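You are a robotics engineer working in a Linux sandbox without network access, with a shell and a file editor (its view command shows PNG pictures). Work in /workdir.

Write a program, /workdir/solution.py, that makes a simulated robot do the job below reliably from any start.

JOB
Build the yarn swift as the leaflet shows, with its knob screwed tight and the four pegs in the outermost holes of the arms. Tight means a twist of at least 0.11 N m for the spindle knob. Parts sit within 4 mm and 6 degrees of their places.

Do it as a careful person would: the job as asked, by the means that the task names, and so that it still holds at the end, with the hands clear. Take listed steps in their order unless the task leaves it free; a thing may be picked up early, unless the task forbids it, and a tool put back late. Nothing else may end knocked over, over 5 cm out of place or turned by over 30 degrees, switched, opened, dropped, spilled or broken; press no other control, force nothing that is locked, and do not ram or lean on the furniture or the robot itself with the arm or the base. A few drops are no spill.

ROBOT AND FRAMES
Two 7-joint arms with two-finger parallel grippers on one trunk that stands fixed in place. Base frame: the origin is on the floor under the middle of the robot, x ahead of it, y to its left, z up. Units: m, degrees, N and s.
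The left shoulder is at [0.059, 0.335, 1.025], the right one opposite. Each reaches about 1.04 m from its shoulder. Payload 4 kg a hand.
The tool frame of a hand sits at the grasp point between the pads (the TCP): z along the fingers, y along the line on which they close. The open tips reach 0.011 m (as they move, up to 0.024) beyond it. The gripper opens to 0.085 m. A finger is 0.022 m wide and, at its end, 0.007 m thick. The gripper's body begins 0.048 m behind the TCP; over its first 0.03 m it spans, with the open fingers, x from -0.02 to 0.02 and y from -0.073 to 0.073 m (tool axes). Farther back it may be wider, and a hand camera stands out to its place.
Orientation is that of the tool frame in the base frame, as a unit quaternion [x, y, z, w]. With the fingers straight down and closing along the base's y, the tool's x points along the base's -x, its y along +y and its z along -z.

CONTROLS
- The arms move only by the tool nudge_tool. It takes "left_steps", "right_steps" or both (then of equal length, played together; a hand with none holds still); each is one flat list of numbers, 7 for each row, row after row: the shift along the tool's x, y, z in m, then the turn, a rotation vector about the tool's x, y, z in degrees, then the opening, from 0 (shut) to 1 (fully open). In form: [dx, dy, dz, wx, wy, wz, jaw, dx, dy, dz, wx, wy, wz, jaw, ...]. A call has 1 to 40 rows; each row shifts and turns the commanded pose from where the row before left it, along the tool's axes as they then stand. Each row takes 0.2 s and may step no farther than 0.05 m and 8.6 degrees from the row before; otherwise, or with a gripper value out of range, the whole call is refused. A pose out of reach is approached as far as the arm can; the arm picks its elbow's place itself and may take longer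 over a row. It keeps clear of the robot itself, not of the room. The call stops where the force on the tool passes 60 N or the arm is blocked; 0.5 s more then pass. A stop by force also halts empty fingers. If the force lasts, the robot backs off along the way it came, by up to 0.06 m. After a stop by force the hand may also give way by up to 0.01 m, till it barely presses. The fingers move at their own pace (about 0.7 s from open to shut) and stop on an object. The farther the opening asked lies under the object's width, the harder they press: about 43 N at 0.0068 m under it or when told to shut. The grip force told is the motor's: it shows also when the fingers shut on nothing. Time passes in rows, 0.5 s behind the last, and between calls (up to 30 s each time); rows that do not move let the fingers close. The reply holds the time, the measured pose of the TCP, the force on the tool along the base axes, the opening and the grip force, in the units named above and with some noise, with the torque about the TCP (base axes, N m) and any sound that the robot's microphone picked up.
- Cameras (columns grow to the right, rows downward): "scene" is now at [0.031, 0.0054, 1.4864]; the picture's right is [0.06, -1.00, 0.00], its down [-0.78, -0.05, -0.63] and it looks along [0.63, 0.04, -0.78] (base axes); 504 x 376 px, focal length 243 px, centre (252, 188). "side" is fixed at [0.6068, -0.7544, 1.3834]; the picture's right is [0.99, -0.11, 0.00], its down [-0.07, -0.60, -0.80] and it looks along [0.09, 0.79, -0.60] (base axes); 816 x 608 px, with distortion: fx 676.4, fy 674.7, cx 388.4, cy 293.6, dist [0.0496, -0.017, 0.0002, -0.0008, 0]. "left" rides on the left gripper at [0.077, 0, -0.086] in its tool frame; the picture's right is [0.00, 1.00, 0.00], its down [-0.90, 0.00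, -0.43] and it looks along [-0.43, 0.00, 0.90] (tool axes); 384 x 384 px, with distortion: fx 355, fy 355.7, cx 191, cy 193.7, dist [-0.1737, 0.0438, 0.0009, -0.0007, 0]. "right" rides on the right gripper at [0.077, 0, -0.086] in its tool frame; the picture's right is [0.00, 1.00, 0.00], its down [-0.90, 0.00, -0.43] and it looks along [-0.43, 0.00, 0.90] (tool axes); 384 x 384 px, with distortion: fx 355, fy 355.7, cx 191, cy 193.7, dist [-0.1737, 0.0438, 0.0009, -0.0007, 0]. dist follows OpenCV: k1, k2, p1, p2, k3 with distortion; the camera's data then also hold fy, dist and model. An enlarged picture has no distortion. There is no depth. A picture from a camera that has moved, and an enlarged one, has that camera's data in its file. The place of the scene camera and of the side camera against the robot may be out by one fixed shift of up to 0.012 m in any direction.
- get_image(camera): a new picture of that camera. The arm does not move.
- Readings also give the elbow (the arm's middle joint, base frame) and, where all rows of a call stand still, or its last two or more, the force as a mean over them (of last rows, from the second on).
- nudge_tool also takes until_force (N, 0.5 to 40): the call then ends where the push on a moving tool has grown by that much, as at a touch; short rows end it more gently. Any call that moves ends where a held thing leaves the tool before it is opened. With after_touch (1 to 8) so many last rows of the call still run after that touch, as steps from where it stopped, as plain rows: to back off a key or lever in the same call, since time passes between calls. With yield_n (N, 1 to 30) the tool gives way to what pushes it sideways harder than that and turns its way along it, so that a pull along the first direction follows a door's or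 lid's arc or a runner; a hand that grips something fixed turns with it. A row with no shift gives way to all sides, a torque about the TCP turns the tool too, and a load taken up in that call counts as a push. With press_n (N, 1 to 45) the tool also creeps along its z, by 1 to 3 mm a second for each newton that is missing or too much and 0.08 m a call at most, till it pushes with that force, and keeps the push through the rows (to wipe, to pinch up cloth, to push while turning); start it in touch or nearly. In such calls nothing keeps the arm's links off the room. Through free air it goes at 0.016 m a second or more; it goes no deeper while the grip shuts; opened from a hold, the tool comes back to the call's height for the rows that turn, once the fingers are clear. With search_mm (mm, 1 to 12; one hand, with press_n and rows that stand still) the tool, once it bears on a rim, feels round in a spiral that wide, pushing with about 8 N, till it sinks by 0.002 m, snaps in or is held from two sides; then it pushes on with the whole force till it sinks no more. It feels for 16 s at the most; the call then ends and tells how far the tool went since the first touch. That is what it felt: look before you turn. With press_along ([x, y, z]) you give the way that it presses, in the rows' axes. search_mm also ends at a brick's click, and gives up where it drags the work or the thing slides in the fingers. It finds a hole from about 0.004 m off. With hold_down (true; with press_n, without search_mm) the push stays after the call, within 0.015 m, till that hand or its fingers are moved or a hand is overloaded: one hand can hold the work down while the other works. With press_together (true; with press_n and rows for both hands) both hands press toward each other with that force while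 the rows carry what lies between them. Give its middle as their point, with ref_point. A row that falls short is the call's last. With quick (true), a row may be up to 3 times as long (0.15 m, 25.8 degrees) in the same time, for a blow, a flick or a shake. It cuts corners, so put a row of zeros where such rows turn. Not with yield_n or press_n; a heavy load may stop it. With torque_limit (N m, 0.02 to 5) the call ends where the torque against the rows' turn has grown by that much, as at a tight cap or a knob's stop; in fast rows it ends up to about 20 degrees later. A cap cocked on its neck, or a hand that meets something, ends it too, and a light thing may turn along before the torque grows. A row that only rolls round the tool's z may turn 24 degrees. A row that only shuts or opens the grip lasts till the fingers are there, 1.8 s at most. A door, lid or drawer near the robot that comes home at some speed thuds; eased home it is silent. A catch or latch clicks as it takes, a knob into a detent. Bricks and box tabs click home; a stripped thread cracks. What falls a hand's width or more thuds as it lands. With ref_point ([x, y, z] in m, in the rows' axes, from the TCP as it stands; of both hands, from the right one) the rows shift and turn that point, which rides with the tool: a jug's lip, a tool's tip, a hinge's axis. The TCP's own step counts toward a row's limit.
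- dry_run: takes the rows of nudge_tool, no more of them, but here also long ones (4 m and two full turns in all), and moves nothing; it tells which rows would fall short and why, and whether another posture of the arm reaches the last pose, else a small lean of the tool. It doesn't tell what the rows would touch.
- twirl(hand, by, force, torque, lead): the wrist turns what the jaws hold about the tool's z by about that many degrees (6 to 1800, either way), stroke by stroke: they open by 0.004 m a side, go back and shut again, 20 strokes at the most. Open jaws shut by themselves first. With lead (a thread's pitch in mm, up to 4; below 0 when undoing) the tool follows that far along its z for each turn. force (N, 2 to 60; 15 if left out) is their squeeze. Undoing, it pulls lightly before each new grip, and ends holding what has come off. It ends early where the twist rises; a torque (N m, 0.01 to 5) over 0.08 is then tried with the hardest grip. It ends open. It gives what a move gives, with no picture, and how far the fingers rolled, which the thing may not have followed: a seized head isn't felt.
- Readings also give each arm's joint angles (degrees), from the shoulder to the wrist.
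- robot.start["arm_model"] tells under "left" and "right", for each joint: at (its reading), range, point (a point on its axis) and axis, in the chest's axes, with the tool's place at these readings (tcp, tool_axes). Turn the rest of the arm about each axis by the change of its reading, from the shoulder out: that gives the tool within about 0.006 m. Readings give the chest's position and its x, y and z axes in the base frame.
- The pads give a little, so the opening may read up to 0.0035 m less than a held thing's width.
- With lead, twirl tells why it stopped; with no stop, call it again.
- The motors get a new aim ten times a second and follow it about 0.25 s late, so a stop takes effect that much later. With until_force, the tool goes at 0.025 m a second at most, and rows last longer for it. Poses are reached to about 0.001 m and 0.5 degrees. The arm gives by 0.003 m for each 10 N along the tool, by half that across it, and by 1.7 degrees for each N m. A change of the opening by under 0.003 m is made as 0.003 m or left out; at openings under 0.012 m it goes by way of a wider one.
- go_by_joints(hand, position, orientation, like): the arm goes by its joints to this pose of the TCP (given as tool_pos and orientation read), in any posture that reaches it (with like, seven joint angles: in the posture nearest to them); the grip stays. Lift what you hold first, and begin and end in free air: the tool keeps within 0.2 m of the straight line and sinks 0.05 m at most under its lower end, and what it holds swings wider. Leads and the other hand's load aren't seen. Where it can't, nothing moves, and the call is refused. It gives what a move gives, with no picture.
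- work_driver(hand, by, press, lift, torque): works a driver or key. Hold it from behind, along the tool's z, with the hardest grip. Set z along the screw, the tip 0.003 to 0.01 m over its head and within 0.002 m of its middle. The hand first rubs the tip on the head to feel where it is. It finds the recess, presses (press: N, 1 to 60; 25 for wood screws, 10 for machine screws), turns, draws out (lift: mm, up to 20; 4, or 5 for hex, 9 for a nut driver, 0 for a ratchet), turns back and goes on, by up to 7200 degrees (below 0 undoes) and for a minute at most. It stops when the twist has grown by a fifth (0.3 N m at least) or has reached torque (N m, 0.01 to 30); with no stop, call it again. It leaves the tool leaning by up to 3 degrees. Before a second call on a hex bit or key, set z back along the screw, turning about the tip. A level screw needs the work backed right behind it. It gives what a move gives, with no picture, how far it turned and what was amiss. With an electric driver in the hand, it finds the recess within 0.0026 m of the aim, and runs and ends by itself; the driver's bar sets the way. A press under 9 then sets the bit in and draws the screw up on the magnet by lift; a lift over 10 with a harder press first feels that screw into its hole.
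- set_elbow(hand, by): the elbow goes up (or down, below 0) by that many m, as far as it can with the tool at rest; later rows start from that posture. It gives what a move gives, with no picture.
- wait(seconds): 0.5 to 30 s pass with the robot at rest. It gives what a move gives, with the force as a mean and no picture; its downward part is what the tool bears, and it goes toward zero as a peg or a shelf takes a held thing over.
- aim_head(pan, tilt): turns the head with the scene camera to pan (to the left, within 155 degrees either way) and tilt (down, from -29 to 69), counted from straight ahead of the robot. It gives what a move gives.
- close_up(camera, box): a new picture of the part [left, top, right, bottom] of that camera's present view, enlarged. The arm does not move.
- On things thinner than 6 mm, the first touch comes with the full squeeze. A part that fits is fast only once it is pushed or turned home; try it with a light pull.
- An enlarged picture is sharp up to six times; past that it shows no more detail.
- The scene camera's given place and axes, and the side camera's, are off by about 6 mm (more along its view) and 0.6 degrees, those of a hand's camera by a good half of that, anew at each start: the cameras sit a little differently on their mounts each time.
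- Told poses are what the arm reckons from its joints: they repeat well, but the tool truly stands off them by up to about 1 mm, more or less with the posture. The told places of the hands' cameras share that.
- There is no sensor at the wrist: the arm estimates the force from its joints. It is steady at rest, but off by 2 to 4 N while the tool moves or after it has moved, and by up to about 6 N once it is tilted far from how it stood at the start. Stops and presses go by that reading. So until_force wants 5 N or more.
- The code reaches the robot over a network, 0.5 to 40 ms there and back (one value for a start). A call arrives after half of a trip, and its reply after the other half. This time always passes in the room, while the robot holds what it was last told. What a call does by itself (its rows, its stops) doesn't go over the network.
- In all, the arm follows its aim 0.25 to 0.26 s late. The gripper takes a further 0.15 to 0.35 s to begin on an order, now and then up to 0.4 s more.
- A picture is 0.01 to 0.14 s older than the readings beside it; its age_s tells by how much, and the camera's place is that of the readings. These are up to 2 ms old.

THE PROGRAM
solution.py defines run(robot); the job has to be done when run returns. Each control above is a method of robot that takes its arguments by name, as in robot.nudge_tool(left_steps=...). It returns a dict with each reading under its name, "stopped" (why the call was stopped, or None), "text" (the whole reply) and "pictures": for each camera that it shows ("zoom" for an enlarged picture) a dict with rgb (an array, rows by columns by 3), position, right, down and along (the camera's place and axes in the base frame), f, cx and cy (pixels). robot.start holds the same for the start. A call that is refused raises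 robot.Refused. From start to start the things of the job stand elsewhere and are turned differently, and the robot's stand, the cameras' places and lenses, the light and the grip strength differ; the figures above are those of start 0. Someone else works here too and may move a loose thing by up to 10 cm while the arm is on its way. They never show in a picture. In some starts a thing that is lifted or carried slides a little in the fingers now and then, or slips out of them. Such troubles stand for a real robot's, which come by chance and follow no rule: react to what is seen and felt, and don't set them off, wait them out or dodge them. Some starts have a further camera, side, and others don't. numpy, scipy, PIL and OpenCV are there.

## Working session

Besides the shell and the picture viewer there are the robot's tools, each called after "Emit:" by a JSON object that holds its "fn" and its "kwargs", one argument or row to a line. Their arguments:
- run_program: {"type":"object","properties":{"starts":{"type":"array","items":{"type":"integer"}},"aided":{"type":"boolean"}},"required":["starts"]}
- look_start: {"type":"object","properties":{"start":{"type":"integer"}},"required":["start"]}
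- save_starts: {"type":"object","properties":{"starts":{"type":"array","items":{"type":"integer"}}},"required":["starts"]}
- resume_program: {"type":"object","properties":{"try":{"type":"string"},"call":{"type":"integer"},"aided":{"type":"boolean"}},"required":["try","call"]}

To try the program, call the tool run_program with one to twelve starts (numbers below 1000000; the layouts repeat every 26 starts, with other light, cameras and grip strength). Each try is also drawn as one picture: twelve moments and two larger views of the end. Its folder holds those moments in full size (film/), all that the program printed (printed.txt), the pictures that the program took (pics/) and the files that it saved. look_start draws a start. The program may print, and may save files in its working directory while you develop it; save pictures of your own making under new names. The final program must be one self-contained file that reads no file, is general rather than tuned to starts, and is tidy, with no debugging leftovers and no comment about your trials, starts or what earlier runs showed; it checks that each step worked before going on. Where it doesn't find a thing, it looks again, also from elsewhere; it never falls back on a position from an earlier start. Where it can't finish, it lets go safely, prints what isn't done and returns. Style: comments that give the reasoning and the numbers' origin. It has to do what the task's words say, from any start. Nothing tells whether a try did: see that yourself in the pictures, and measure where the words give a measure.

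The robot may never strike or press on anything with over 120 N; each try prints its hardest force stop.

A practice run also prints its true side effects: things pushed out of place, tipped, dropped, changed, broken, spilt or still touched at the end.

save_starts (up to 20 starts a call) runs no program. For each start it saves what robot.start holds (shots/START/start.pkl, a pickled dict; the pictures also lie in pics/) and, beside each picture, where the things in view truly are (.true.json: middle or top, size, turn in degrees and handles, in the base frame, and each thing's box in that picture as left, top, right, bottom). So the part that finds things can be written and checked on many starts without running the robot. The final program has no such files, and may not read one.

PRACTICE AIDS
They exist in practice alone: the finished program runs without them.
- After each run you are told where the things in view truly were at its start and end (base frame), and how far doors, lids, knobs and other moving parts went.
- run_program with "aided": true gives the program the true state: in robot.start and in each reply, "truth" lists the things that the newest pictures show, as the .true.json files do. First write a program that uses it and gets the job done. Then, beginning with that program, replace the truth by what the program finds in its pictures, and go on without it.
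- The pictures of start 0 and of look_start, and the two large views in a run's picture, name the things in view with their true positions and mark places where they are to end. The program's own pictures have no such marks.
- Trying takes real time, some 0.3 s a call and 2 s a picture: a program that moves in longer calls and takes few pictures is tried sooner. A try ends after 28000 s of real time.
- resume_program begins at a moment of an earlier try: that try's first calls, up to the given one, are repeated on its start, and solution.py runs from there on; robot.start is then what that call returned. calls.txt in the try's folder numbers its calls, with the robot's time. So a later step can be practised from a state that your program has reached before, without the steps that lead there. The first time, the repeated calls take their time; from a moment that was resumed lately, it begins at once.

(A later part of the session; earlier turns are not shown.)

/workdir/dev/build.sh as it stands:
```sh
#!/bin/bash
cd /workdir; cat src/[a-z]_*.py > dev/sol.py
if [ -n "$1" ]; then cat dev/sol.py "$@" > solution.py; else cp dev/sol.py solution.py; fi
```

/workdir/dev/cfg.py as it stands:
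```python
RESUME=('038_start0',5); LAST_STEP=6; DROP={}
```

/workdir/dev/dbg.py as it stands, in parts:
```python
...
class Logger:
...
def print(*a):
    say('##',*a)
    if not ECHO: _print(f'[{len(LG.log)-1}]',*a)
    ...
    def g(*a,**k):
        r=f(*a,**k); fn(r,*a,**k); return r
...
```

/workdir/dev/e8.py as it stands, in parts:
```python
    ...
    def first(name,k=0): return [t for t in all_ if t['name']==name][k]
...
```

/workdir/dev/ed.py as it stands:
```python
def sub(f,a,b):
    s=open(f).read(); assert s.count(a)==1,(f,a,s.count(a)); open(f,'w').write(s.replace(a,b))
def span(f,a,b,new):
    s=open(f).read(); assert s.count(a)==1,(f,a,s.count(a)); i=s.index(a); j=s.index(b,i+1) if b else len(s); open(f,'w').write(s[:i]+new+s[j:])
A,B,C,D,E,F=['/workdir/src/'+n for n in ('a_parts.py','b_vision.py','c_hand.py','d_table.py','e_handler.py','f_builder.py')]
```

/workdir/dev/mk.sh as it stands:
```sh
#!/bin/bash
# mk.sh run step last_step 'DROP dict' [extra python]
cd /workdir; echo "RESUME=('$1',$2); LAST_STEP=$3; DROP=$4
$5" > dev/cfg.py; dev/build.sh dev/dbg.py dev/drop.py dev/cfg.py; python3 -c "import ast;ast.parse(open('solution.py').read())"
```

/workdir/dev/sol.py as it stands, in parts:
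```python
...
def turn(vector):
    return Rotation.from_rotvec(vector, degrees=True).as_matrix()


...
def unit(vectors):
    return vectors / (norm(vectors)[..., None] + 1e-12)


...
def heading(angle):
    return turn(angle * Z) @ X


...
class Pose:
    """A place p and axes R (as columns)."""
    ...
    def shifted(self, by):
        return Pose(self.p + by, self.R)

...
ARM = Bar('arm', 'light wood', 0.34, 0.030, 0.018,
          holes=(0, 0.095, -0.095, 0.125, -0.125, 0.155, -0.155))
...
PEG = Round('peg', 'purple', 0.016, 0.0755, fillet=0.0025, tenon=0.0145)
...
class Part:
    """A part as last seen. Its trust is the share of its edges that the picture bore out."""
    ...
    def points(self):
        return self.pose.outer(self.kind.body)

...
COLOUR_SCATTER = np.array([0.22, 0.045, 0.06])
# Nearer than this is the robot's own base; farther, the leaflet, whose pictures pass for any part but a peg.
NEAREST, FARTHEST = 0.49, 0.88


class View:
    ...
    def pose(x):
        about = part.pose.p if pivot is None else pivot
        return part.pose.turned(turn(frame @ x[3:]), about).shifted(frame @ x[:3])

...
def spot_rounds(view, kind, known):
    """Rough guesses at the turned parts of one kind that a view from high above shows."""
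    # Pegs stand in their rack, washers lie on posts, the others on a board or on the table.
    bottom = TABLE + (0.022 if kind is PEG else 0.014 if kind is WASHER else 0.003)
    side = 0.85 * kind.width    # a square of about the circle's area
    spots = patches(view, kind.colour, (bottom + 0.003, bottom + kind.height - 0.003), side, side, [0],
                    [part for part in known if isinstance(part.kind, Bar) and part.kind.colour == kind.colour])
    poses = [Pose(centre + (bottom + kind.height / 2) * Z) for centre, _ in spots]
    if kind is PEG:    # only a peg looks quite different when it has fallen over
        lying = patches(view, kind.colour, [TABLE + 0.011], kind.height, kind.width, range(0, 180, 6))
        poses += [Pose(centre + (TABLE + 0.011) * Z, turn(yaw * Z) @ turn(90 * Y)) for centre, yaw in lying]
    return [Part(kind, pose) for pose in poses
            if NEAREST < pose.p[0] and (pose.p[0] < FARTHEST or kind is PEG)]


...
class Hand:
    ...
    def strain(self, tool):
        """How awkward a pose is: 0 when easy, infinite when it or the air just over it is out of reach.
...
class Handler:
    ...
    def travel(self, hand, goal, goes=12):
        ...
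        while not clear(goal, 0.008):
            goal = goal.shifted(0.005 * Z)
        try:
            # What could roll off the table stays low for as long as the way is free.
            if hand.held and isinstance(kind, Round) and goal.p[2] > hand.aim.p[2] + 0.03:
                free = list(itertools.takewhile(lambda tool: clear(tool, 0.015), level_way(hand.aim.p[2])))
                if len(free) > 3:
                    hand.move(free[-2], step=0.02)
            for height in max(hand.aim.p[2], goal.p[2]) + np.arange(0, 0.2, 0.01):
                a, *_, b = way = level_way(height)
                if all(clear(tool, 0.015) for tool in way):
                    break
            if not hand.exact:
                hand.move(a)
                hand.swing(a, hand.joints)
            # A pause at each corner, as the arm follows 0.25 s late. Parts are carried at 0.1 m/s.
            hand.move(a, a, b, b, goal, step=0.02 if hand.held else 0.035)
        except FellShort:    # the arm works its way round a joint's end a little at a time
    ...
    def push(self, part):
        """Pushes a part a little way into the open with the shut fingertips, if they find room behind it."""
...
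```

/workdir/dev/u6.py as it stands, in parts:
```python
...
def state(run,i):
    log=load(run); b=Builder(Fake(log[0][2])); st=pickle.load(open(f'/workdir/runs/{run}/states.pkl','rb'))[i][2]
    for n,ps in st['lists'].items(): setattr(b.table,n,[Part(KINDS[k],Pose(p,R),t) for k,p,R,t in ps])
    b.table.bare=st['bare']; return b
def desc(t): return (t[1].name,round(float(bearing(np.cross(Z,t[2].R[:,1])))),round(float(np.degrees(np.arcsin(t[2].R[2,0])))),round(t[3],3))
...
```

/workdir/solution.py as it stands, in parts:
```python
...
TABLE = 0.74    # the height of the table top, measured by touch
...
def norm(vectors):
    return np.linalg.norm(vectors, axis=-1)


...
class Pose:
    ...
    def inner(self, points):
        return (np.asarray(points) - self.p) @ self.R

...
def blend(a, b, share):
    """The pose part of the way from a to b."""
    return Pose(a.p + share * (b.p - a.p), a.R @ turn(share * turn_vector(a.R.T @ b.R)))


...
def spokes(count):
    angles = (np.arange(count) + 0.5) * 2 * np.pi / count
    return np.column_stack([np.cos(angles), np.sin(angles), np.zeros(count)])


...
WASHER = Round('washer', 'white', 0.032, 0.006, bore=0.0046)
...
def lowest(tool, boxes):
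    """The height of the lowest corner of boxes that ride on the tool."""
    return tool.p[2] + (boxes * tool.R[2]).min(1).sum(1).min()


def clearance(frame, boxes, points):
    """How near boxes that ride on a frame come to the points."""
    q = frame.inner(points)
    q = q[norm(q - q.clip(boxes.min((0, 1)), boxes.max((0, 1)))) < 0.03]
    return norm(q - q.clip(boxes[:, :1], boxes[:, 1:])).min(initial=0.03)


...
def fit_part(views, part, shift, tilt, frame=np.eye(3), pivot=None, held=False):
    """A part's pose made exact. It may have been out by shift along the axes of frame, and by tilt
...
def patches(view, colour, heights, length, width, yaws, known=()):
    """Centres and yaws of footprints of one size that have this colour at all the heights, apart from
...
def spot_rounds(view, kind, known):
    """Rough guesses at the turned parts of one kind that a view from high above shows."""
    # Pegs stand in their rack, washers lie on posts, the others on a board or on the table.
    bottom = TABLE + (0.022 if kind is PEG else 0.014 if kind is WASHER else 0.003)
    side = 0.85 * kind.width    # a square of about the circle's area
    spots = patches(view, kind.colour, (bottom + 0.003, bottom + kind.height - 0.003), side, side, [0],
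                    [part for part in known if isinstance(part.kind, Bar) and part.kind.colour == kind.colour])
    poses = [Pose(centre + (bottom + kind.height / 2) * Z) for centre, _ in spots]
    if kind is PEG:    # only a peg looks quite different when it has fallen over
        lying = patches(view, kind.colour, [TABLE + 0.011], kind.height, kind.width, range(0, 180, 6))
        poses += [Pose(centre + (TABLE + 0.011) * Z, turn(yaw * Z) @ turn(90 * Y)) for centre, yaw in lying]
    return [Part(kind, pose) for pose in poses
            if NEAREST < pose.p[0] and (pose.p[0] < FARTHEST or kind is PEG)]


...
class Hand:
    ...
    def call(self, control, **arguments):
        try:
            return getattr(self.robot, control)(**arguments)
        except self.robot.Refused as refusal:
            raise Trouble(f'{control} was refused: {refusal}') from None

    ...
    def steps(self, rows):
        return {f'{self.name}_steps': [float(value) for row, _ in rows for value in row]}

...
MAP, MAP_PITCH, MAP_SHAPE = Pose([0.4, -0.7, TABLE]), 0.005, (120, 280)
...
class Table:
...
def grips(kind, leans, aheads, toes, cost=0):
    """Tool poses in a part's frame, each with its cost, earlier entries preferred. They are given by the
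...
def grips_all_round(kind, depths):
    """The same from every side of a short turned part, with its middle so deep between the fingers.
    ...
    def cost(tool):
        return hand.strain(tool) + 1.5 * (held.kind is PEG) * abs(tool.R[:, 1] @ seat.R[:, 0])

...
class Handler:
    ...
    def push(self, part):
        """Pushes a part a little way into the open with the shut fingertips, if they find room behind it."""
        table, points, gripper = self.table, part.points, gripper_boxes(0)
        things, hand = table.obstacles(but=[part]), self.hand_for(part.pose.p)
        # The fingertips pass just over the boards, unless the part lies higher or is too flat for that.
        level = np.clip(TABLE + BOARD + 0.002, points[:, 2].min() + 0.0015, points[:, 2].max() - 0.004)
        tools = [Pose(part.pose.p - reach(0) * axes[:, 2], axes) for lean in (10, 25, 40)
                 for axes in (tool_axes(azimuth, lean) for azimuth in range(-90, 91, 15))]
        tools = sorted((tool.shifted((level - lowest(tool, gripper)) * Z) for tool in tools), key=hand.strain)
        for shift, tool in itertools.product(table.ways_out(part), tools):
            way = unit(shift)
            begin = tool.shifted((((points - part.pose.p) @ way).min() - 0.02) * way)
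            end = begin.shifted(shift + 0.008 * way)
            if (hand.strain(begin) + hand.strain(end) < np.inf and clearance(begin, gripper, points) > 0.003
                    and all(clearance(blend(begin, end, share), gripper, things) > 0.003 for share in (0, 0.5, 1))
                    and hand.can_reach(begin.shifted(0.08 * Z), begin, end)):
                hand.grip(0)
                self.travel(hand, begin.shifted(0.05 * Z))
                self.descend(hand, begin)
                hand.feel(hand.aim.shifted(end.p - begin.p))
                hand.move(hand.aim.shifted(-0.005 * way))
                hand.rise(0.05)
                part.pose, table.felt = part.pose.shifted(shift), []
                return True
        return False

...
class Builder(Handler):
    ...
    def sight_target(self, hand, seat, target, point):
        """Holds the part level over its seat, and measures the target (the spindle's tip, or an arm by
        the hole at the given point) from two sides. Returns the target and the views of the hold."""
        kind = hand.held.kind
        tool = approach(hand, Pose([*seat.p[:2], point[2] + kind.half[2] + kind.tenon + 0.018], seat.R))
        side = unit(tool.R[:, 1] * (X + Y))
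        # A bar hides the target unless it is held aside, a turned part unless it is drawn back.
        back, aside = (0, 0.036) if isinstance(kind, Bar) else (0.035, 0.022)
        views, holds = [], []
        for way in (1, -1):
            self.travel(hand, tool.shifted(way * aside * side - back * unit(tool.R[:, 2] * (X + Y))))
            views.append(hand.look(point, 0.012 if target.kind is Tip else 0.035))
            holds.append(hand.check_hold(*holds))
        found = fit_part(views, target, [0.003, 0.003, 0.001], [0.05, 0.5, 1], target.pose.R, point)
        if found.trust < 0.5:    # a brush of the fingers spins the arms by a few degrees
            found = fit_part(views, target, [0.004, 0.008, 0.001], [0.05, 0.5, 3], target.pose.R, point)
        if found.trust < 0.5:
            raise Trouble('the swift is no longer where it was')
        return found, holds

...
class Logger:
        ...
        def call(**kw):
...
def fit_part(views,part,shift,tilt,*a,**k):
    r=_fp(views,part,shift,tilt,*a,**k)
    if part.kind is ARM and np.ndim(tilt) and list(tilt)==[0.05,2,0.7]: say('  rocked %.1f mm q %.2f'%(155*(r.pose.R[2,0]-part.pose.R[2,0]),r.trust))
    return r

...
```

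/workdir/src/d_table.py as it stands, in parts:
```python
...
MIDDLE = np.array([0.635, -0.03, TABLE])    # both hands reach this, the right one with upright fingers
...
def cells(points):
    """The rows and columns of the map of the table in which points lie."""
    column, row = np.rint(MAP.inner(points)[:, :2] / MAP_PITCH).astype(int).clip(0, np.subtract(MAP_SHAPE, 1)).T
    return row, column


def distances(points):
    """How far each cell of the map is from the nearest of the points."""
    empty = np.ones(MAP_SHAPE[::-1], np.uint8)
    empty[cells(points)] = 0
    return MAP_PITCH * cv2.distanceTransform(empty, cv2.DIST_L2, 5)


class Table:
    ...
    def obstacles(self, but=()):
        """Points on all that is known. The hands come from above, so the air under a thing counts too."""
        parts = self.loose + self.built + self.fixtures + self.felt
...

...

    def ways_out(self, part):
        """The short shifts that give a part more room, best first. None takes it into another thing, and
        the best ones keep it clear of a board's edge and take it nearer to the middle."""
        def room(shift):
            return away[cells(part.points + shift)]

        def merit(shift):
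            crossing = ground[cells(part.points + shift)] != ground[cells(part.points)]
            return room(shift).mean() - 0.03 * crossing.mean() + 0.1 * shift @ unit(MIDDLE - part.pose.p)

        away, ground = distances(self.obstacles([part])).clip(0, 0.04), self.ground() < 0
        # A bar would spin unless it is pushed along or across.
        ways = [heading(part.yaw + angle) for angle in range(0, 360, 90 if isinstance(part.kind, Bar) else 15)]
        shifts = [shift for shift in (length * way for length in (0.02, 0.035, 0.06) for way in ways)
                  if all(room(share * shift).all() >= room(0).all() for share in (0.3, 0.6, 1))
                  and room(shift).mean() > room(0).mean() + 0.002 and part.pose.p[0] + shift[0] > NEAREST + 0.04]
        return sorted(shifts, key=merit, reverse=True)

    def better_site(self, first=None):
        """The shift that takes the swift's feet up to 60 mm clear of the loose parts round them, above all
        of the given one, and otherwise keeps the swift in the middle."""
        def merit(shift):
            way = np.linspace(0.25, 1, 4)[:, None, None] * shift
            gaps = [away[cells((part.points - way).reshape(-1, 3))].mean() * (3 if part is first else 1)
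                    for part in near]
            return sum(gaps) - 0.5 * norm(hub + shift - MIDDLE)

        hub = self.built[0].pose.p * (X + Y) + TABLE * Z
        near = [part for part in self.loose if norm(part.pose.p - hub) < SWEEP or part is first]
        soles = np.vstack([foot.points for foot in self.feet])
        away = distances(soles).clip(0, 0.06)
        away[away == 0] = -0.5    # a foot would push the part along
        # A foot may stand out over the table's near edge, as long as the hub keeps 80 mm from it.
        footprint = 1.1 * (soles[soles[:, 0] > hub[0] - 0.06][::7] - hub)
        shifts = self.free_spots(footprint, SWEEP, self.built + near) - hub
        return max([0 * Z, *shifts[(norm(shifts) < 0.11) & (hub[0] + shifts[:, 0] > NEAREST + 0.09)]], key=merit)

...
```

```bash
cd /workdir/dev && grep -n "push\|stock" ../runs/040_start0/detail.txt | head -4 | cut -c1-200; cat > x2.py <<'E'
from u6 import *
b=state('038_start0',5); T=b.table
arms=[p for p in T.loose if p.kind is ARM]
v=[a for a in arms if a.flipped][0]; v.pose=Pose([.669,.335,v.pose.p[2]],v.pose.R)
u=[a for a in arms if not a.flipped][0]
b.make_way=lambda *a:None
def tr(h,g): print('travel',g.p,desc((0,h,g,0))); raise SystemExit
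b.travel=tr
for h in b.hands: h.grip=lambda o:None
for dx in np.arange(0,.005,.001):
  for dy in np.arange(0,.005,.001):
    u2=Part(ARM,u.pose.shifted([dx,dy-.002,0])); T.loose[T.loose.index(u)]=u2; print(len(T.ways_out(u2)),end=' '); T.loose[T.loose.index(u2)]=u
print(b.push(u))
E
python3 x2.py
```

```text
2:[7 422s]   stock armv669,335 arm687,294 was795,-335 kno671,-335 peg729,-254 peg671,-254 peg786,-255 peg613,-254
4:[7 422s]   push False arm [687.2 293.7 754.9] tilt 0.0 q 0.92 yaw 1.4 | err [-0.8  0.7 -0.1] tilt 0 yaw 1.0
9:[30 453s]   stock armv669,335 arm687,294 was795,-335 kno671,-335 peg729,-254 peg671,-254 peg786,-255 peg613,-254
11:[30 453s]   push False arm [687.3 293.9 755. ] tilt 0.0 q 0.95 yaw 1.4 | err [-0.7  0.9 -0. ] tilt 0 yaw 1.0
4 4 4 4 4 4 4 4 4 4 4 4 4 4 4 4 4 4 4 4 4 4 4 4 4 travel [0.49 0.29 0.82] ('left', 0, 10, 0)
```

```bash
cd /workdir/dev && head -6 ../runs/040_start0/detail.txt | cut -c1-200; sed -n 300,320p ../runs/040_start0/calls.txt; cat >> x2.py <<'E'
E
python3 - <<'E'
from u6 import *
b=state('038_start0',5); T=b.table
arms=[p for p in T.loose if p.kind is ARM]
v=[a for a in arms if a.flipped][0]; u=[a for a in arms if not a.flipped][0]
for yv in (0,1,1.5,2,181):
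  for yu in (1.4,181.4):
    v.pose=Pose([.669,.335,v.pose.p[2]],turn(yv*Z)@turn(180*X)); u.pose=Pose([.6872,.2937,.755],turn(yu*Z))
    print(yv,yu,np.array(T.ways_out(u)).round(3).tolist())
E
```

```text
[0 0s] >>>> step 5 arm resume at 0
[7 422s]   stock armv669,335 arm687,294 was795,-335 kno671,-335 peg729,-254 peg671,-254 peg786,-255 peg613,-254
[7 422s]   plan arm [687.2 293.7 754.9] tilt 0.0 q 0.92 yaw 1.4 | err [-0.8  0.7 -0.1] tilt 0 yaw 1.0 None
[7 422s]   push False arm [687.2 293.7 754.9] tilt 0.0 q 0.92 yaw 1.4 | err [-0.8  0.7 -0.1] tilt 0 yaw 1.0
[7 422s] ## arm: the fingers had no room to grip it
[13 434s]   swift spindle foot [633.5 -29.  752. ] tilt 0.0 q 1.00 yaw 90.2 | err [-0.5  0.  -0. ] tilt 0 yaw -90.0
300 409.3 s nudge_tool
301 410.1 s go_by_joints
302 412.0 s nudge_tool
303 414.3 s nudge_tool
304 415.7 s nudge_tool
305 417.4 s nudge_tool
306 418.2 s go_by_joints
307 420.6 s nudge_tool
308 422.1 s nudge_tool
309 422.1 s close_up
310 422.5 s close_up
311 422.8 s close_up
312 426.4 s nudge_tool
313 427.6 s nudge_tool
314 428.4 s go_by_joints
315 432.3 s nudge_tool
316 433.6 s nudge_tool
317 433.7 s close_up
318 435.2 s nudge_tool
319 436.1 s go_by_joints
320 438.6 s nudge_tool
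0 1.4 [[0.0, -0.02, 0.0], [0.001, -0.035, 0.0], [0.001, -0.06, 0.0]]
0 181.4 [[0.0, -0.02, 0.0], [0.001, -0.035, 0.0], [0.001, -0.06, 0.0]]
1 1.4 [[0.0, -0.02, 0.0], [0.001, -0.035, 0.0], [0.001, -0.06, 0.0], [0.06, 0.001, 0.0]]
1 181.4 [[0.0, -0.02, 0.0], [0.001, -0.035, 0.0], [0.001, -0.06, 0.0], [0.06, 0.001, 0.0]]
1.5 1.4 [[0.0, -0.02, 0.0], [0.001, -0.035, 0.0], [0.001, -0.06, 0.0], [0.06, 0.001, 0.0]]
1.5 181.4 [[0.0, -0.02, 0.0], [0.001, -0.035, 0.0], [0.001, -0.06, 0.0], [0.06, 0.001, 0.0]]
2 1.4 [[0.0, -0.02, 0.0], [0.001, -0.035, 0.0], [0.001, -0.06, 0.0], [0.06, 0.001, 0.0]]
2 181.4 [[0.0, -0.02, 0.0], [0.001, -0.035, 0.0], [0.001, -0.06, 0.0], [0.06, 0.001, 0.0]]
181 1.4 [[0.0, -0.02, 0.0], [0.001, -0.035, 0.0], [0.001, -0.06, 0.0], [0.06, 0.001, 0.0]]
181 181.4 [[0.0, -0.02, 0.0], [0.001, -0.035, 0.0], [0.001, -0.06, 0.0], [0.06, 0.001, 0.0]]
```

```bash
cd /workdir && PYTHONPATH=dev python3 - <<'E'
from ed import *
span(D,"        shifts = [shift for shift in (length * way","        return sorted(shifts, key=merit",'''        shifts = [shift for shift in (length * way for length in (0.02, 0.04, 0.06, 0.08) for way in ways)
                  if all(room(share * shift).all() >= room(0).all() for share in (0.25, 0.5, 0.75, 1))
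                  and room(shift).mean() > room(0).mean() + 0.0005
                  and NEAREST + 0.04 < part.pose.p[0] + shift[0] and part.points[:, 0].max() + shift[0] < LEAFLET]
''')
sub(B,'''# Nearer than this is the robot's own base; farther, the leaflet, whose pictures pass for any part but a peg.
NEAREST, FARTHEST = 0.49, 0.88
''','''NEAREST, LEAFLET = 0.49, 0.92    # how far ahead the table begins, and the leaflet's stand on it
''')
sub(B,'''    return [Part(kind, pose) for pose in poses
            if NEAREST < pose.p[0] and (pose.p[0] < FARTHEST or kind is PEG)]''','''    # The leaflet's pictures pass for any part but a peg.
    return [Part(kind, pose) for pose in poses
            if NEAREST < pose.p[0] and (pose.p[0] < LEAFLET - 0.04 or kind is PEG)]''')
E
grep -n FARTHEST src/*.py; dev/mk.sh 038_start0 5 6 "{}"; cd dev; python3 - <<'E'
from u6 import *
b=state('038_start0',5); T=b.table
arms=[p for p in T.loose if p.kind is ARM]
v=[a for a in arms if a.flipped][0]; u=[a for a in arms if not a.flipped][0]
for yv in (0,1.5):
    v.pose=Pose([.669,.335,v.pose.p[2]],turn(yv*Z)@turn(180*X)); u.pose=Pose([.6872,.2937,.755],turn(1.4*Z))
    print(yv,np.array(T.ways_out(u)).round(3).tolist())
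E
```

```text
0 [[0.0, -0.02, 0.0], [0.001, -0.04, 0.0], [0.002, -0.08, 0.0], [0.001, -0.06, 0.0], [0.02, 0.0, 0.0], [-0.04, -0.001, 0.0], [-0.08, -0.002, 0.0], [-0.06, -0.001, 0.0], [0.04, 0.001, 0.0], [0.06, 0.001, 0.0]]
1.5 [[0.0, -0.02, 0.0], [0.001, -0.04, 0.0], [0.002, -0.08, 0.0], [0.001, -0.06, 0.0], [0.02, 0.0, 0.0], [-0.08, -0.002, 0.0], [-0.06, -0.001, 0.0], [0.04, 0.001, 0.0], [0.06, 0.001, 0.0]]
```

Emit:
{"fn": "resume_program", "kwargs": {
  "try": "038_start0",
  "call": 304,
  "aided": true
}}

```text
start 0: the program ran to its end; ended at 1251 s after 706 calls; force stops 0; side effects: none; picture: runs/041_start0/film.png
truly, at the start (base frame, m): spindle foot middle [0.678, -0.037, 0.789], turned 156.0 degrees; cross foot middle [0.69, 0.225, 0.758], turned 1.0 degrees; spindle spacer middle [0.536, -0.324, 0.755], turned 141.0 degrees; nylon washer middle [0.735, -0.335, 0.757], turned -90.0 degrees; nylon washer middle [0.795, -0.335, 0.757], turned -90.0 degrees; swift arm middle [0.688, 0.293, 0.755], turned 1.0 degrees; swift arm middle [0.687, 0.359, 0.755], turned 1.0 degrees; yarn peg middle [0.615, -0.255, 0.792], turned -90.0 degrees; yarn peg middle [0.672, -0.255, 0.792], turned -90.0 degrees; yarn peg middle [0.729, -0.255, 0.792], turned -90.0 degrees; yarn peg middle [0.786, -0.255, 0.792], turned -90.0 degrees; spindle knob middle [0.672, -0.335, 0.757], turned 0.0 degrees; arm board middle [0.688, 0.293, 0.743], turned -89.0 degrees; peg board middle [0.7, -0.295, 0.751], turned -90.0 degrees
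truly, at the end (base frame, m): spindle foot middle [0.634, -0.029, 0.789], turned -90.0 degrees; cross foot middle [0.634, -0.029, 0.752], turned 0.0 degrees; spindle spacer middle [0.635, -0.029, 0.779], turned 144.0 degrees; nylon washer middle [0.634, -0.028, 0.797], turned -105.0 degrees; nylon washer middle [0.795, -0.335, 0.757], turned -90.0 degrees; swift arm middle [0.742, 0.294, 0.755], turned 1.0 degrees; swift arm middle [0.67, 0.334, 0.755], turned 1.0 degrees; yarn peg middle [0.615, -0.255, 0.792], turned -90.0 degrees; yarn peg middle [0.672, -0.255, 0.792], turned -90.0 degrees; yarn peg middle [0.729, -0.255, 0.792], turned -90.0 degrees; yarn peg middle [0.786, -0.255, 0.792], turned -90.0 degrees; spindle knob middle [0.672, -0.335, 0.757], turned 0.0 degrees; arm board middle [0.688, 0.293, 0.743], turned -89.0 degrees; peg board middle [0.7, -0.295, 0.751], turned -90.0 degrees
[14] arm: the fingers had no room to grip it
[54] arm: the fingers had no room to grip it
[94] arm: the fingers had no room to grip it
[167] arm: the left hand fell short of its aim
[234] arm: the left hand fell short of its aim
[301] arm: the left hand fell short of its aim
[368] arm: the left hand fell short of its aim
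[435] arm: the left hand fell short of its aim
[502] arm: the left hand fell short of its aim
[569] arm: the left hand fell short of its aim
[636] arm: the left hand fell short of its aim
[703] arm: the left hand fell short of its aim
[703] Gave up at: arm. Not built in: 2 x arm, 1 x washer, 1 x knob, 4 x peg.
calls 707 clock 1251.3 cpu 31
```

```bash
cd /workdir && grep -v "stock\|inspect\|confirm\|swift" runs/041_start0/detail.txt | head -50 | cut -c1-220
```

```text
[0 0s] >>>> step 5 arm resume at 0
[7 422s]   plan arm [687.1 293.7 755.2] tilt 0.0 q 0.94 yaw 1.4 | err [-0.9  0.7  0.2] tilt 0 yaw 1.0 None
[11 432s]   feel True [-0.4 -0.5  0. ] F [0.0, -1.1, 1.1]
[12 435s]   feel True [ 0.   0.2 -0.3] F [-1.4, -1.8, 1.0]
[14 438s]   push True arm [707.1 294.2 755.2] tilt 0.0 q 0.94 yaw 1.4 | err [19.1  1.2  0.2] tilt 0 yaw 1.0
[14 438s] ## arm: the fingers had no room to grip it
[45 477s]   plan arm [704.8 293.8 754.9] tilt 0.0 q 0.93 yaw 1.3 | err [-1.2  0.8 -0.1] tilt 0 yaw 1.0 None
[51 489s]   feel True [-0.2  0.  -0.6] F [-0.5, 0.4, 0.3]
[52 492s]   feel True [0.1 0.4 0.3] F [0.3, -1.1, 2.1]
[54 494s]   push True arm [724.8 294.2 754.9] tilt 0.0 q 0.93 yaw 1.3 | err [18.8  1.2 -0.1] tilt 0 yaw 1.0
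[54 494s] ## arm: the fingers had no room to grip it
[85 533s]   plan arm [723.  294.6 754.8] tilt 0.0 q 0.94 yaw 0.9 | err [-1.   1.6 -0.2] tilt 0 yaw 1.0 None
[91 545s]   feel True [0.1 0.3 0. ] F [0.7, -0.9, 2.4]
[92 548s]   feel True [-0.3  0.5  0. ] F [1.0, -0.7, 1.3]
[94 550s]   push True arm [743.  294.9 754.8] tilt 0.0 q 0.94 yaw 0.9 | err [19.   1.9 -0.2] tilt 0 yaw 1.0
[94 550s] ## arm: the fingers had no room to grip it
[125 588s]   plan arm [741.3 294.5 755.1] tilt 0.0 q 0.94 yaw 0.7 | err [-0.7  0.5  0.1] tilt 0 yaw 1.0 None
[126 588s]   plan arm [741.3 294.5 755.1] tilt 0.0 q 0.94 yaw 0.7 | err [-0.7  0.5  0.1] tilt 0 yaw 1.0 ('left', 1, 20, np.float64(0.05), '->', 0, 20)
[127 588s]   plan arm [680. 430. 749.] tilt 0.0 q 1.00 yaw 0.0 | err [10. 96. -6.] tilt 180 yaw 1.0 ('left', 0, 22, np.float64(0.05), '->', -45, 22)
[128 588s]   plan arm [741.3 294.5 755.1] tilt 0.0 q 0.94 yaw 0.7 | err [-0.7  0.5  0.1] tilt 0 yaw 1.0 ('left', 1, 20, np.float64(0.05), '->', 0, 20)
[167 632s] ## arm: the left hand fell short of its aim
[192 665s]   plan arm [740.6 294.9 755. ] tilt 0.0 q 0.95 yaw 0.6 | err [-1.4  0.9 -0. ] tilt 0 yaw 1.0 None
[193 665s]   plan arm [740.6 294.9 755. ] tilt 0.0 q 0.95 yaw 0.6 | err [-1.4  0.9 -0. ] tilt 0 yaw 1.0 ('left', 1, 20, np.float64(0.05), '->', 0, 20)
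[194 665s]   plan arm [680. 430. 749.] tilt 0.0 q 1.00 yaw 0.0 | err [10. 96. -6.] tilt 180 yaw 1.0 ('left', 0, 22, np.float64(0.05), '->', -45, 22)
[195 665s]   plan arm [740.6 294.9 755. ] tilt 0.0 q 0.95 yaw 0.6 | err [-1.4  0.9 -0. ] tilt 0 yaw 1.0 ('left', 1, 20, np.float64(0.05), '->', 0, 20)
[234 711s] ## arm: the left hand fell short of its aim
[259 743s]   plan arm [740.8 294.7 754.9] tilt 0.0 q 0.95 yaw 0.6 | err [-1.2  0.7 -0.1] tilt 0 yaw 1.0 None
[260 743s]   plan arm [740.8 294.7 754.9] tilt 0.0 q 0.95 yaw 0.6 | err [-1.2  0.7 -0.1] tilt 0 yaw 1.0 ('left', 1, 20, np.float64(0.05), '->', 0, 20)
[261 743s]   plan arm [680. 430. 749.] tilt 0.0 q 1.00 yaw 0.0 | err [10. 96. -6.] tilt 180 yaw 1.0 ('left', 0, 22, np.float64(0.05), '->', -45, 22)
[262 743s]   plan arm [740.8 294.7 754.9] tilt 0.0 q 0.95 yaw 0.6 | err [-1.2  0.7 -0.1] tilt 0 yaw 1.0 ('left', 1, 20, np.float64(0.05), '->', 0, 20)
[301 789s] ## arm: the left hand fell short of its aim
[326 821s]   plan arm [740.5 294.7 754.7] tilt 0.0 q 0.93 yaw 0.7 | err [-1.5  0.7 -0.3] tilt 0 yaw 1.0 None
[327 821s]   plan arm [740.5 294.7 754.7] tilt 0.0 q 0.93 yaw 0.7 | err [-1.5  0.7 -0.3] tilt 0 yaw 1.0 ('left', 1, 20, np.float64(0.05), '->', 0, 20)
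[328 821s]   plan arm [680. 430. 749.] tilt 0.0 q 1.00 yaw 0.0 | err [10. 96. -6.] tilt 180 yaw 1.0 ('left', 0, 22, np.float64(0.05), '->', -45, 22)
[329 821s]   plan arm [740.5 294.7 754.7] tilt 0.0 q 0.93 yaw 0.7 | err [-1.5  0.7 -0.3] tilt 0 yaw 1.0 ('left', 1, 20, np.float64(0.05), '->', 0, 20)
[368 865s] ## arm: the left hand fell short of its aim
[393 897s]   plan arm [740.7 294.5 754.8] tilt 0.0 q 0.94 yaw 0.6 | err [-1.3  0.5 -0.2] tilt 0 yaw 1.0 None
[394 897s]   plan arm [740.7 294.5 754.8] tilt 0.0 q 0.94 yaw 0.6 | err [-1.3  0.5 -0.2] tilt 0 yaw 1.0 ('left', 1, 20, np.float64(0.05), '->', 0, 20)
[395 897s]   plan arm [680. 430. 749.] tilt 0.0 q 1.00 yaw 0.0 | err [10. 96. -6.] tilt 180 yaw 1.0 ('left', 0, 22, np.float64(0.05), '->', -45, 22)
[396 897s]   plan arm [740.7 294.5 754.8] tilt 0.0 q 0.94 yaw 0.6 | err [-1.3  0.5 -0.2] tilt 0 yaw 1.0 ('left', 1, 20, np.float64(0.05), '->', 0, 20)
[435 940s] ## arm: the left hand fell short of its aim
[460 972s]   plan arm [740.7 294.8 754.6] tilt 0.0 q 0.94 yaw 0.7 | err [-1.3  0.8 -0.4] tilt 0 yaw 1.0 None
[461 972s]   plan arm [740.7 294.8 754.6] tilt 0.0 q 0.94 yaw 0.7 | err [-1.3  0.8 -0.4] tilt 0 yaw 1.0 ('left', 1, 20, np.float64(0.05), '->', 0, 20)
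[462 972s]   plan arm [680. 430. 749.] tilt 0.0 q 1.00 yaw 0.0 | err [10. 96. -6.] tilt 180 yaw 1.0 ('left', 0, 22, np.float64(0.05), '->', -45, 22)
[463 972s]   plan arm [740.7 294.8 754.6] tilt 0.0 q 0.94 yaw 0.7 | err [-1.3  0.8 -0.4] tilt 0 yaw 1.0 ('left', 1, 20, np.float64(0.05), '->', 0, 20)
[502 1017s] ## arm: the left hand fell short of its aim
[527 1049s]   plan arm [740.6 294.4 754.5] tilt 0.0 q 0.94 yaw 0.6 | err [-1.4  0.4 -0.5] tilt 0 yaw 1.0 None
[528 1049s]   plan arm [740.6 294.4 754.5] tilt 0.0 q 0.94 yaw 0.6 | err [-1.4  0.4 -0.5] tilt 0 yaw 1.0 ('left', 1, 20, np.float64(0.05), '->', 0, 20)
[529 1049s]   plan arm [680. 430. 749.] tilt 0.0 q 1.00 yaw 0.0 | err [10. 96. -6.] tilt 180 yaw 1.0 ('left', 0, 22, np.float64(0.05), '->', -45, 22)
[530 1049s]   plan arm [740.6 294.4 754.5] tilt 0.0 q 0.94 yaw 0.6 | err [-1.4  0.4 -0.5] tilt 0 yaw 1.0 ('left', 1, 20, np.float64(0.05), '->', 0, 20)
```

```bash
cd /workdir && PYTHONPATH=dev python3 - <<'E'
from ed import *
sub(E,'''            for height in max(hand.aim.p[2], goal.p[2]) + np.arange(0, 0.2, 0.01):
''','''            least = max(hand.aim.p[2], goal.p[2])
            if hand.strain(Pose([*goal.p[:2], least], goal.R)) == np.inf:    # far out, it only reaches low down
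                least = goal.p[2]
            for height in least + np.arange(0, 0.2, 0.01):
''')
span(D,"    def ways_out(self, part):","    def better_site(",'''    def ways_out(self, part):
        """The short shifts that give a part more room, best first. None takes it into another thing, and
        the best ones take it nearer to the middle and keep a turned part clear of a board's edge."""
        def room(shift):
            return away[cells(part.points + shift)]

        def merit(shift):
            crossing = np.mean(ground[cells(part.points + shift)] != ground[cells(part.points)])
            return room(shift).mean() - 0.03 * crossing * turned + 0.1 * shift @ unit(MIDDLE - part.pose.p)

        away, ground = distances(self.obstacles([part])).clip(0, 0.04), self.ground() < 0
        turned = isinstance(part.kind, Round)    # a bar would spin unless it is pushed along or across
        shifts = [length * heading(part.yaw + angle) for length in (0.02, 0.04, 0.06, 0.08)
                  for angle in range(0, 360, 15 if turned else 90)]
        shifts = [shift for shift in shifts if room(shift).mean() > room(0).mean() + 0.0005
                  and all(room(share * shift).all() >= room(0).all() for share in (0.25, 0.5, 0.75, 1))
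                  and NEAREST + 0.04 < part.pose.p[0] + shift[0] and part.points[:, 0].max() + shift[0] < LEAFLET]
        return sorted(shifts, key=merit, reverse=True)

''')
E
dev/mk.sh 038_start0 5 6 "{}"; cd dev; python3 - <<'E'
from u6 import *
b=state('038_start0',5); T=b.table
arms=[p for p in T.loose if p.kind is ARM]
v=[a for a in arms if a.flipped][0]; u=[a for a in arms if not a.flipped][0]
for yv in (0,1.5):
    v.pose=Pose([.669,.335,v.pose.p[2]],turn(yv*Z)@turn(180*X)); u.pose=Pose([.6872,.2937,.755],turn(1.4*Z))
    print(yv,np.array(T.ways_out(u)).round(3).tolist())
E
```

```text
0 [[0.002, -0.08, 0.0], [0.001, -0.06, 0.0], [0.001, -0.04, 0.0], [0.0, -0.02, 0.0], [-0.08, -0.002, 0.0], [-0.06, -0.001, 0.0], [-0.04, -0.001, 0.0], [0.06, 0.001, 0.0], [0.04, 0.001, 0.0], [0.02, 0.0, 0.0]]
1.5 [[0.002, -0.08, 0.0], [0.001, -0.06, 0.0], [0.001, -0.04, 0.0], [0.0, -0.02, 0.0], [-0.08, -0.002, 0.0], [-0.06, -0.001, 0.0], [0.06, 0.001, 0.0], [0.04, 0.001, 0.0], [0.02, 0.0, 0.0]]
```

Emit:
{"fn": "resume_program", "kwargs": {
  "try": "038_start0",
  "call": 304,
  "aided": true
}}

```text
start 0: the program ran to its end; ended at 665 s after 171 calls; force stops 0; side effects: none; picture: runs/042_start0/film.png
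truly, at the start (base frame, m): spindle foot middle [0.678, -0.037, 0.789], turned 156.0 degrees; cross foot middle [0.69, 0.225, 0.758], turned 1.0 degrees; spindle spacer middle [0.536, -0.324, 0.755], turned 141.0 degrees; nylon washer middle [0.735, -0.335, 0.757], turned -90.0 degrees; nylon washer middle [0.795, -0.335, 0.757], turned -90.0 degrees; swift arm middle [0.688, 0.293, 0.755], turned 1.0 degrees; swift arm middle [0.687, 0.359, 0.755], turned 1.0 degrees; yarn peg middle [0.615, -0.255, 0.792], turned -90.0 degrees; yarn peg middle [0.672, -0.255, 0.792], turned -90.0 degrees; yarn peg middle [0.729, -0.255, 0.792], turned -90.0 degrees; yarn peg middle [0.786, -0.255, 0.792], turned -90.0 degrees; spindle knob middle [0.672, -0.335, 0.757], turned 0.0 degrees; arm board middle [0.688, 0.293, 0.743], turned -89.0 degrees; peg board middle [0.7, -0.295, 0.751], turned -90.0 degrees
truly, at the end (base frame, m): spindle foot middle [0.633, -0.026, 0.789], turned -90.0 degrees; cross foot middle [0.633, -0.026, 0.752], turned 1.0 degrees; spindle spacer middle [0.632, -0.027, 0.779], turned 145.0 degrees; nylon washer middle [0.633, -0.026, 0.797], turned -97.0 degrees; nylon washer middle [0.795, -0.335, 0.757], turned -90.0 degrees; swift arm middle [0.632, -0.026, 0.809], turned -41.0 degrees; swift arm middle [0.632, -0.026, 0.809], turned 48.0 degrees; yarn peg middle [0.615, -0.255, 0.792], turned -90.0 degrees; yarn peg middle [0.672, -0.255, 0.792], turned -90.0 degrees; yarn peg middle [0.729, -0.255, 0.792], turned -90.0 degrees; yarn peg middle [0.786, -0.255, 0.792], turned -90.0 degrees; spindle knob middle [0.672, -0.335, 0.757], turned 0.0 degrees; arm board middle [0.688, 0.293, 0.743], turned -89.0 degrees; peg board middle [0.7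, -0.295, 0.751], turned -90.0 degrees
[14] arm: the fingers had no room to grip it
[169] Gave up at: end of test. Not built in: 1 x washer, 1 x knob, 4 x peg.
calls 172 clock 665.4 cpu 10
```

```bash
cd /workdir && dev/build.sh && awk 'length>110{print FILENAME":"FNR": "length}' src/*.py | wc -l;  awk 'length>110{print FILENAME":"FNR": "$0}' src/*.py; awk '{if(length>m)m=length}END{print m}' solution.py; wc solution.py
```

```text
12
src/b_vision.py:211:             postures += [turn(tilt * way) for tilt, count in ((20, 6), (50, 12), (90, 12)) for way in spokes(count)]
src/b_vision.py:307:                     [part for part in known if isinstance(part.kind, Bar) and part.kind.colour == kind.colour])
src/c_hand.py:53:             reply = self.call('go_by_joints', hand=self.name, position=goal.p.tolist(), like=list(map(float, like)),
src/d_table.py:13:     column, row = np.rint(MAP.inner(points)[:, :2] / MAP_PITCH).astype(int).clip(0, np.subtract(MAP_SHAPE, 1)).T
src/d_table.py:81:             for part in (part for part in self.loose if part.kind is kind):    # most likely it is where it was
src/d_table.py:148:                   and NEAREST + 0.04 < part.pose.p[0] + shift[0] and part.points[:, 0].max() + shift[0] < LEAFLET]
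src/d_table.py:168:         return max([0 * Z, *shifts[(norm(shifts) < 0.11) & (hub[0] + shifts[:, 0] > NEAREST + 0.09)]], key=merit)
src/e_handler.py:48:                 WASHER: grips_all_round(WASHER, (0.008, 0.002)) + grips(WASHER, (40,), (0.0,), (0.001,), cost=3),
src/e_handler.py:110:         if cost(tool) < np.inf and lowest(over, gripper) > TABLE and clearance(over, gripper, things) > 0.0005:
src/e_handler.py:165:             if hand.strain(Pose([*goal.p[:2], least], goal.R)) == np.inf:    # far out, it only reaches low down
src/e_handler.py:374:         """Turns the swift's arms, which spin freely, by up to a right angle. Once there are pegs, it leads one
src/e_handler.py:439:                     and all(clearance(blend(begin, end, share), gripper, things) > 0.003 for share in (0, 0.5, 1))
116
 1893 12176 96093 solution.py
```

```bash
cd /workdir && PYTHONPATH=dev python3 - <<'E'
from ed import *
sub(B,'''            postures += [turn(tilt * way) for tilt, count in ((20, 6), (50, 12), (90, 12)) for way in spokes(count)]
''','''            postures += [turn(tilt * way) for tilt, count in ((20, 6), (50, 12), (90, 12))
                         for way in spokes(count)]
''')
sub(B,'''    spots = patches(view, kind.colour, (bottom + 0.003, bottom + kind.height - 0.003), side, side, [0],
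                    [part for part in known if isinstance(part.kind, Bar) and part.kind.colour == kind.colour])
''','''    bars = [part for part in known if isinstance(part.kind, Bar) and part.kind.colour == kind.colour]
    spots = patches(view, kind.colour, (bottom + 0.003, bottom + kind.height - 0.003), side, side, [0], bars)
''')
sub(C,'''            reply = self.call('go_by_joints', hand=self.name, position=goal.p.tolist(), like=list(map(float, like)),
                              orientation=Rotation.from_matrix(goal.R).as_quat().tolist())
''','''            reply = self.call('go_by_joints', hand=self.name, position=goal.p.tolist(),
                              orientation=Rotation.from_matrix(goal.R).as_quat().tolist(),
                              like=[float(angle) for angle in like])
''')
sub(D,'''    column, row = np.rint(MAP.inner(points)[:, :2] / MAP_PITCH).astype(int).clip(0, np.subtract(MAP_SHAPE, 1)).T
''','''    steps = np.rint(MAP.inner(points)[:, :2] / MAP_PITCH).astype(int)
    column, row = steps.clip(0, np.subtract(MAP_SHAPE, 1)).T
''')
sub(D,'''            for part in (part for part in self.loose if part.kind is kind):    # most likely it is where it was
''','''            for part in (part for part in self.loose if part.kind is kind):    # it is likely where it was
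''')
sub(D,'''                  and NEAREST + 0.04 < part.pose.p[0] + shift[0] and part.points[:, 0].max() + shift[0] < LEAFLET]
''','''                  and NEAREST + 0.04 - part.pose.p[0] < shift[0] < LEAFLET - part.points[:, 0].max()]
''')
sub(D,'''        return max([0 * Z, *shifts[(norm(shifts) < 0.11) & (hub[0] + shifts[:, 0] > NEAREST + 0.09)]], key=merit)
''','''        shifts = shifts[(norm(shifts) < 0.11) & (hub[0] + shifts[:, 0] > NEAREST + 0.09)]
        return max([0 * Z, *shifts], key=merit)
''')
sub(E,'''                WASHER: grips_all_round(WASHER, (0.008, 0.002)) + grips(WASHER, (40,), (0.0,), (0.001,), cost=3),
''','''                WASHER: grips_all_round(WASHER, (0.008, 0.002))
                + grips(WASHER, (40,), (0.0,), (0.001,), cost=3),
''')
sub(E,'''        if cost(tool) < np.inf and lowest(over, gripper) > TABLE and clearance(over, gripper, things) > 0.0005:
''','''        if (cost(tool) < np.inf and lowest(over, gripper) > TABLE
                and clearance(over, gripper, things) > 0.0005):
''')
sub(E,'''== np.inf:    # far out, it only reaches low down
''','''== np.inf:    # far out, it has to keep low
''')
sub(E,'''        """Turns the swift's arms, which spin freely, by up to a right angle. Once there are pegs, it leads one
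        of those round, since a finger that meets an arm can jolt them out. The handle that passes nearest
        to the robot comes first."""
''','''        """Turns the swift's arms, which spin freely, by up to a right angle. Once there are pegs, it leads
        one of those round, since a finger that meets an arm can jolt them out. The handle that passes
        nearest to the robot comes first."""
''')
sub(E,'''            if (hand.strain(begin) + hand.strain(end) < np.inf and clearance(begin, gripper, points) > 0.003
                    and all(clearance(blend(begin, end, share), gripper, things) > 0.003 for share in (0, 0.5, 1))
''','''            if (hand.strain(begin) + hand.strain(end) < np.inf and clearance(begin, gripper, points) > 0.003
                    and all(clearance(blend(begin, end, share), gripper, things) > 0.003
                            for share in (0, 0.25, 0.5, 0.75, 1))
''')
sub(F,'''        if found.trust < 0.5:    # a brush of the fingers spins the arms by a few degrees
            found = fit_part(views, target, [0.004, 0.008, 0.001], [0.05, 0.5, 3], target.pose.R, point)
        if found.trust < 0.5:
''','''        if found.trust < 0.55:    # a brush of the fingers spins the arms by a few degrees
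            found = fit_part(views, target, [0.004, 0.008, 0.001], [0.05, 0.5, 3], target.pose.R, point)
        if found.trust < 0.55:
''')
E
grep -h "target" runs/03[3-8]*/detail.txt | grep -o "target [a-z]* .* q [0-9.]*" | awk '{print $2,$NF}' | sort | awk '{a[$1]=a[$1]" "$2; n[$1]++} END{for(k in a) print k,n[k],substr(a[k],1,120)}'
dev/build.sh && awk 'length>110{print FILENAME":"FNR": "length}' src/*.py; python3 -c "import solution"; mkdir -p dev/src_v6 && cp src/*.py dev/src_v6/; tail -20 solution.py
```

```text
tip 156  0.51 0.60 0.61 0.65 0.65 0.67 0.68 0.68 0.70 0.72 0.72 0.73 0.74 0.76 0.77 0.77 0.77 0.78 0.78 0.79 0.80 0.80 0.81 0.81
arm 67  0.66 0.67 0.68 0.70 0.71 0.73 0.74 0.76 0.77 0.77 0.81 0.83 0.86 0.86 0.87 0.88 0.88 0.90 0.90 0.90 0.91 0.91 0.93 0.93
    """Where a peg belongs, with its y axis along the arm."""
    middle = arm.pose.outer(end * OUTERMOST * X) + (ARM.half[2] + PEG.half[2]) * Z
    return Pose(middle, turn((arm.yaw + 90) * Z))


def run(robot):
    builder = Builder(robot)
    try:
        builder.build()
        print('The swift is built.')
    except Trouble as step:
        missing = [f'{count} x {kind.name}' for kind in KIT if (count := builder.table.wanted(kind))]
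        print(f'Gave up at: {step}. Not built in: {", ".join(missing) or "nothing"}.')
    for _ in range(3):
        try:
            builder.free_hands()
            builder.make_way()
            return
        except Trouble as trouble:
            print(f'leaving: {trouble}')
```

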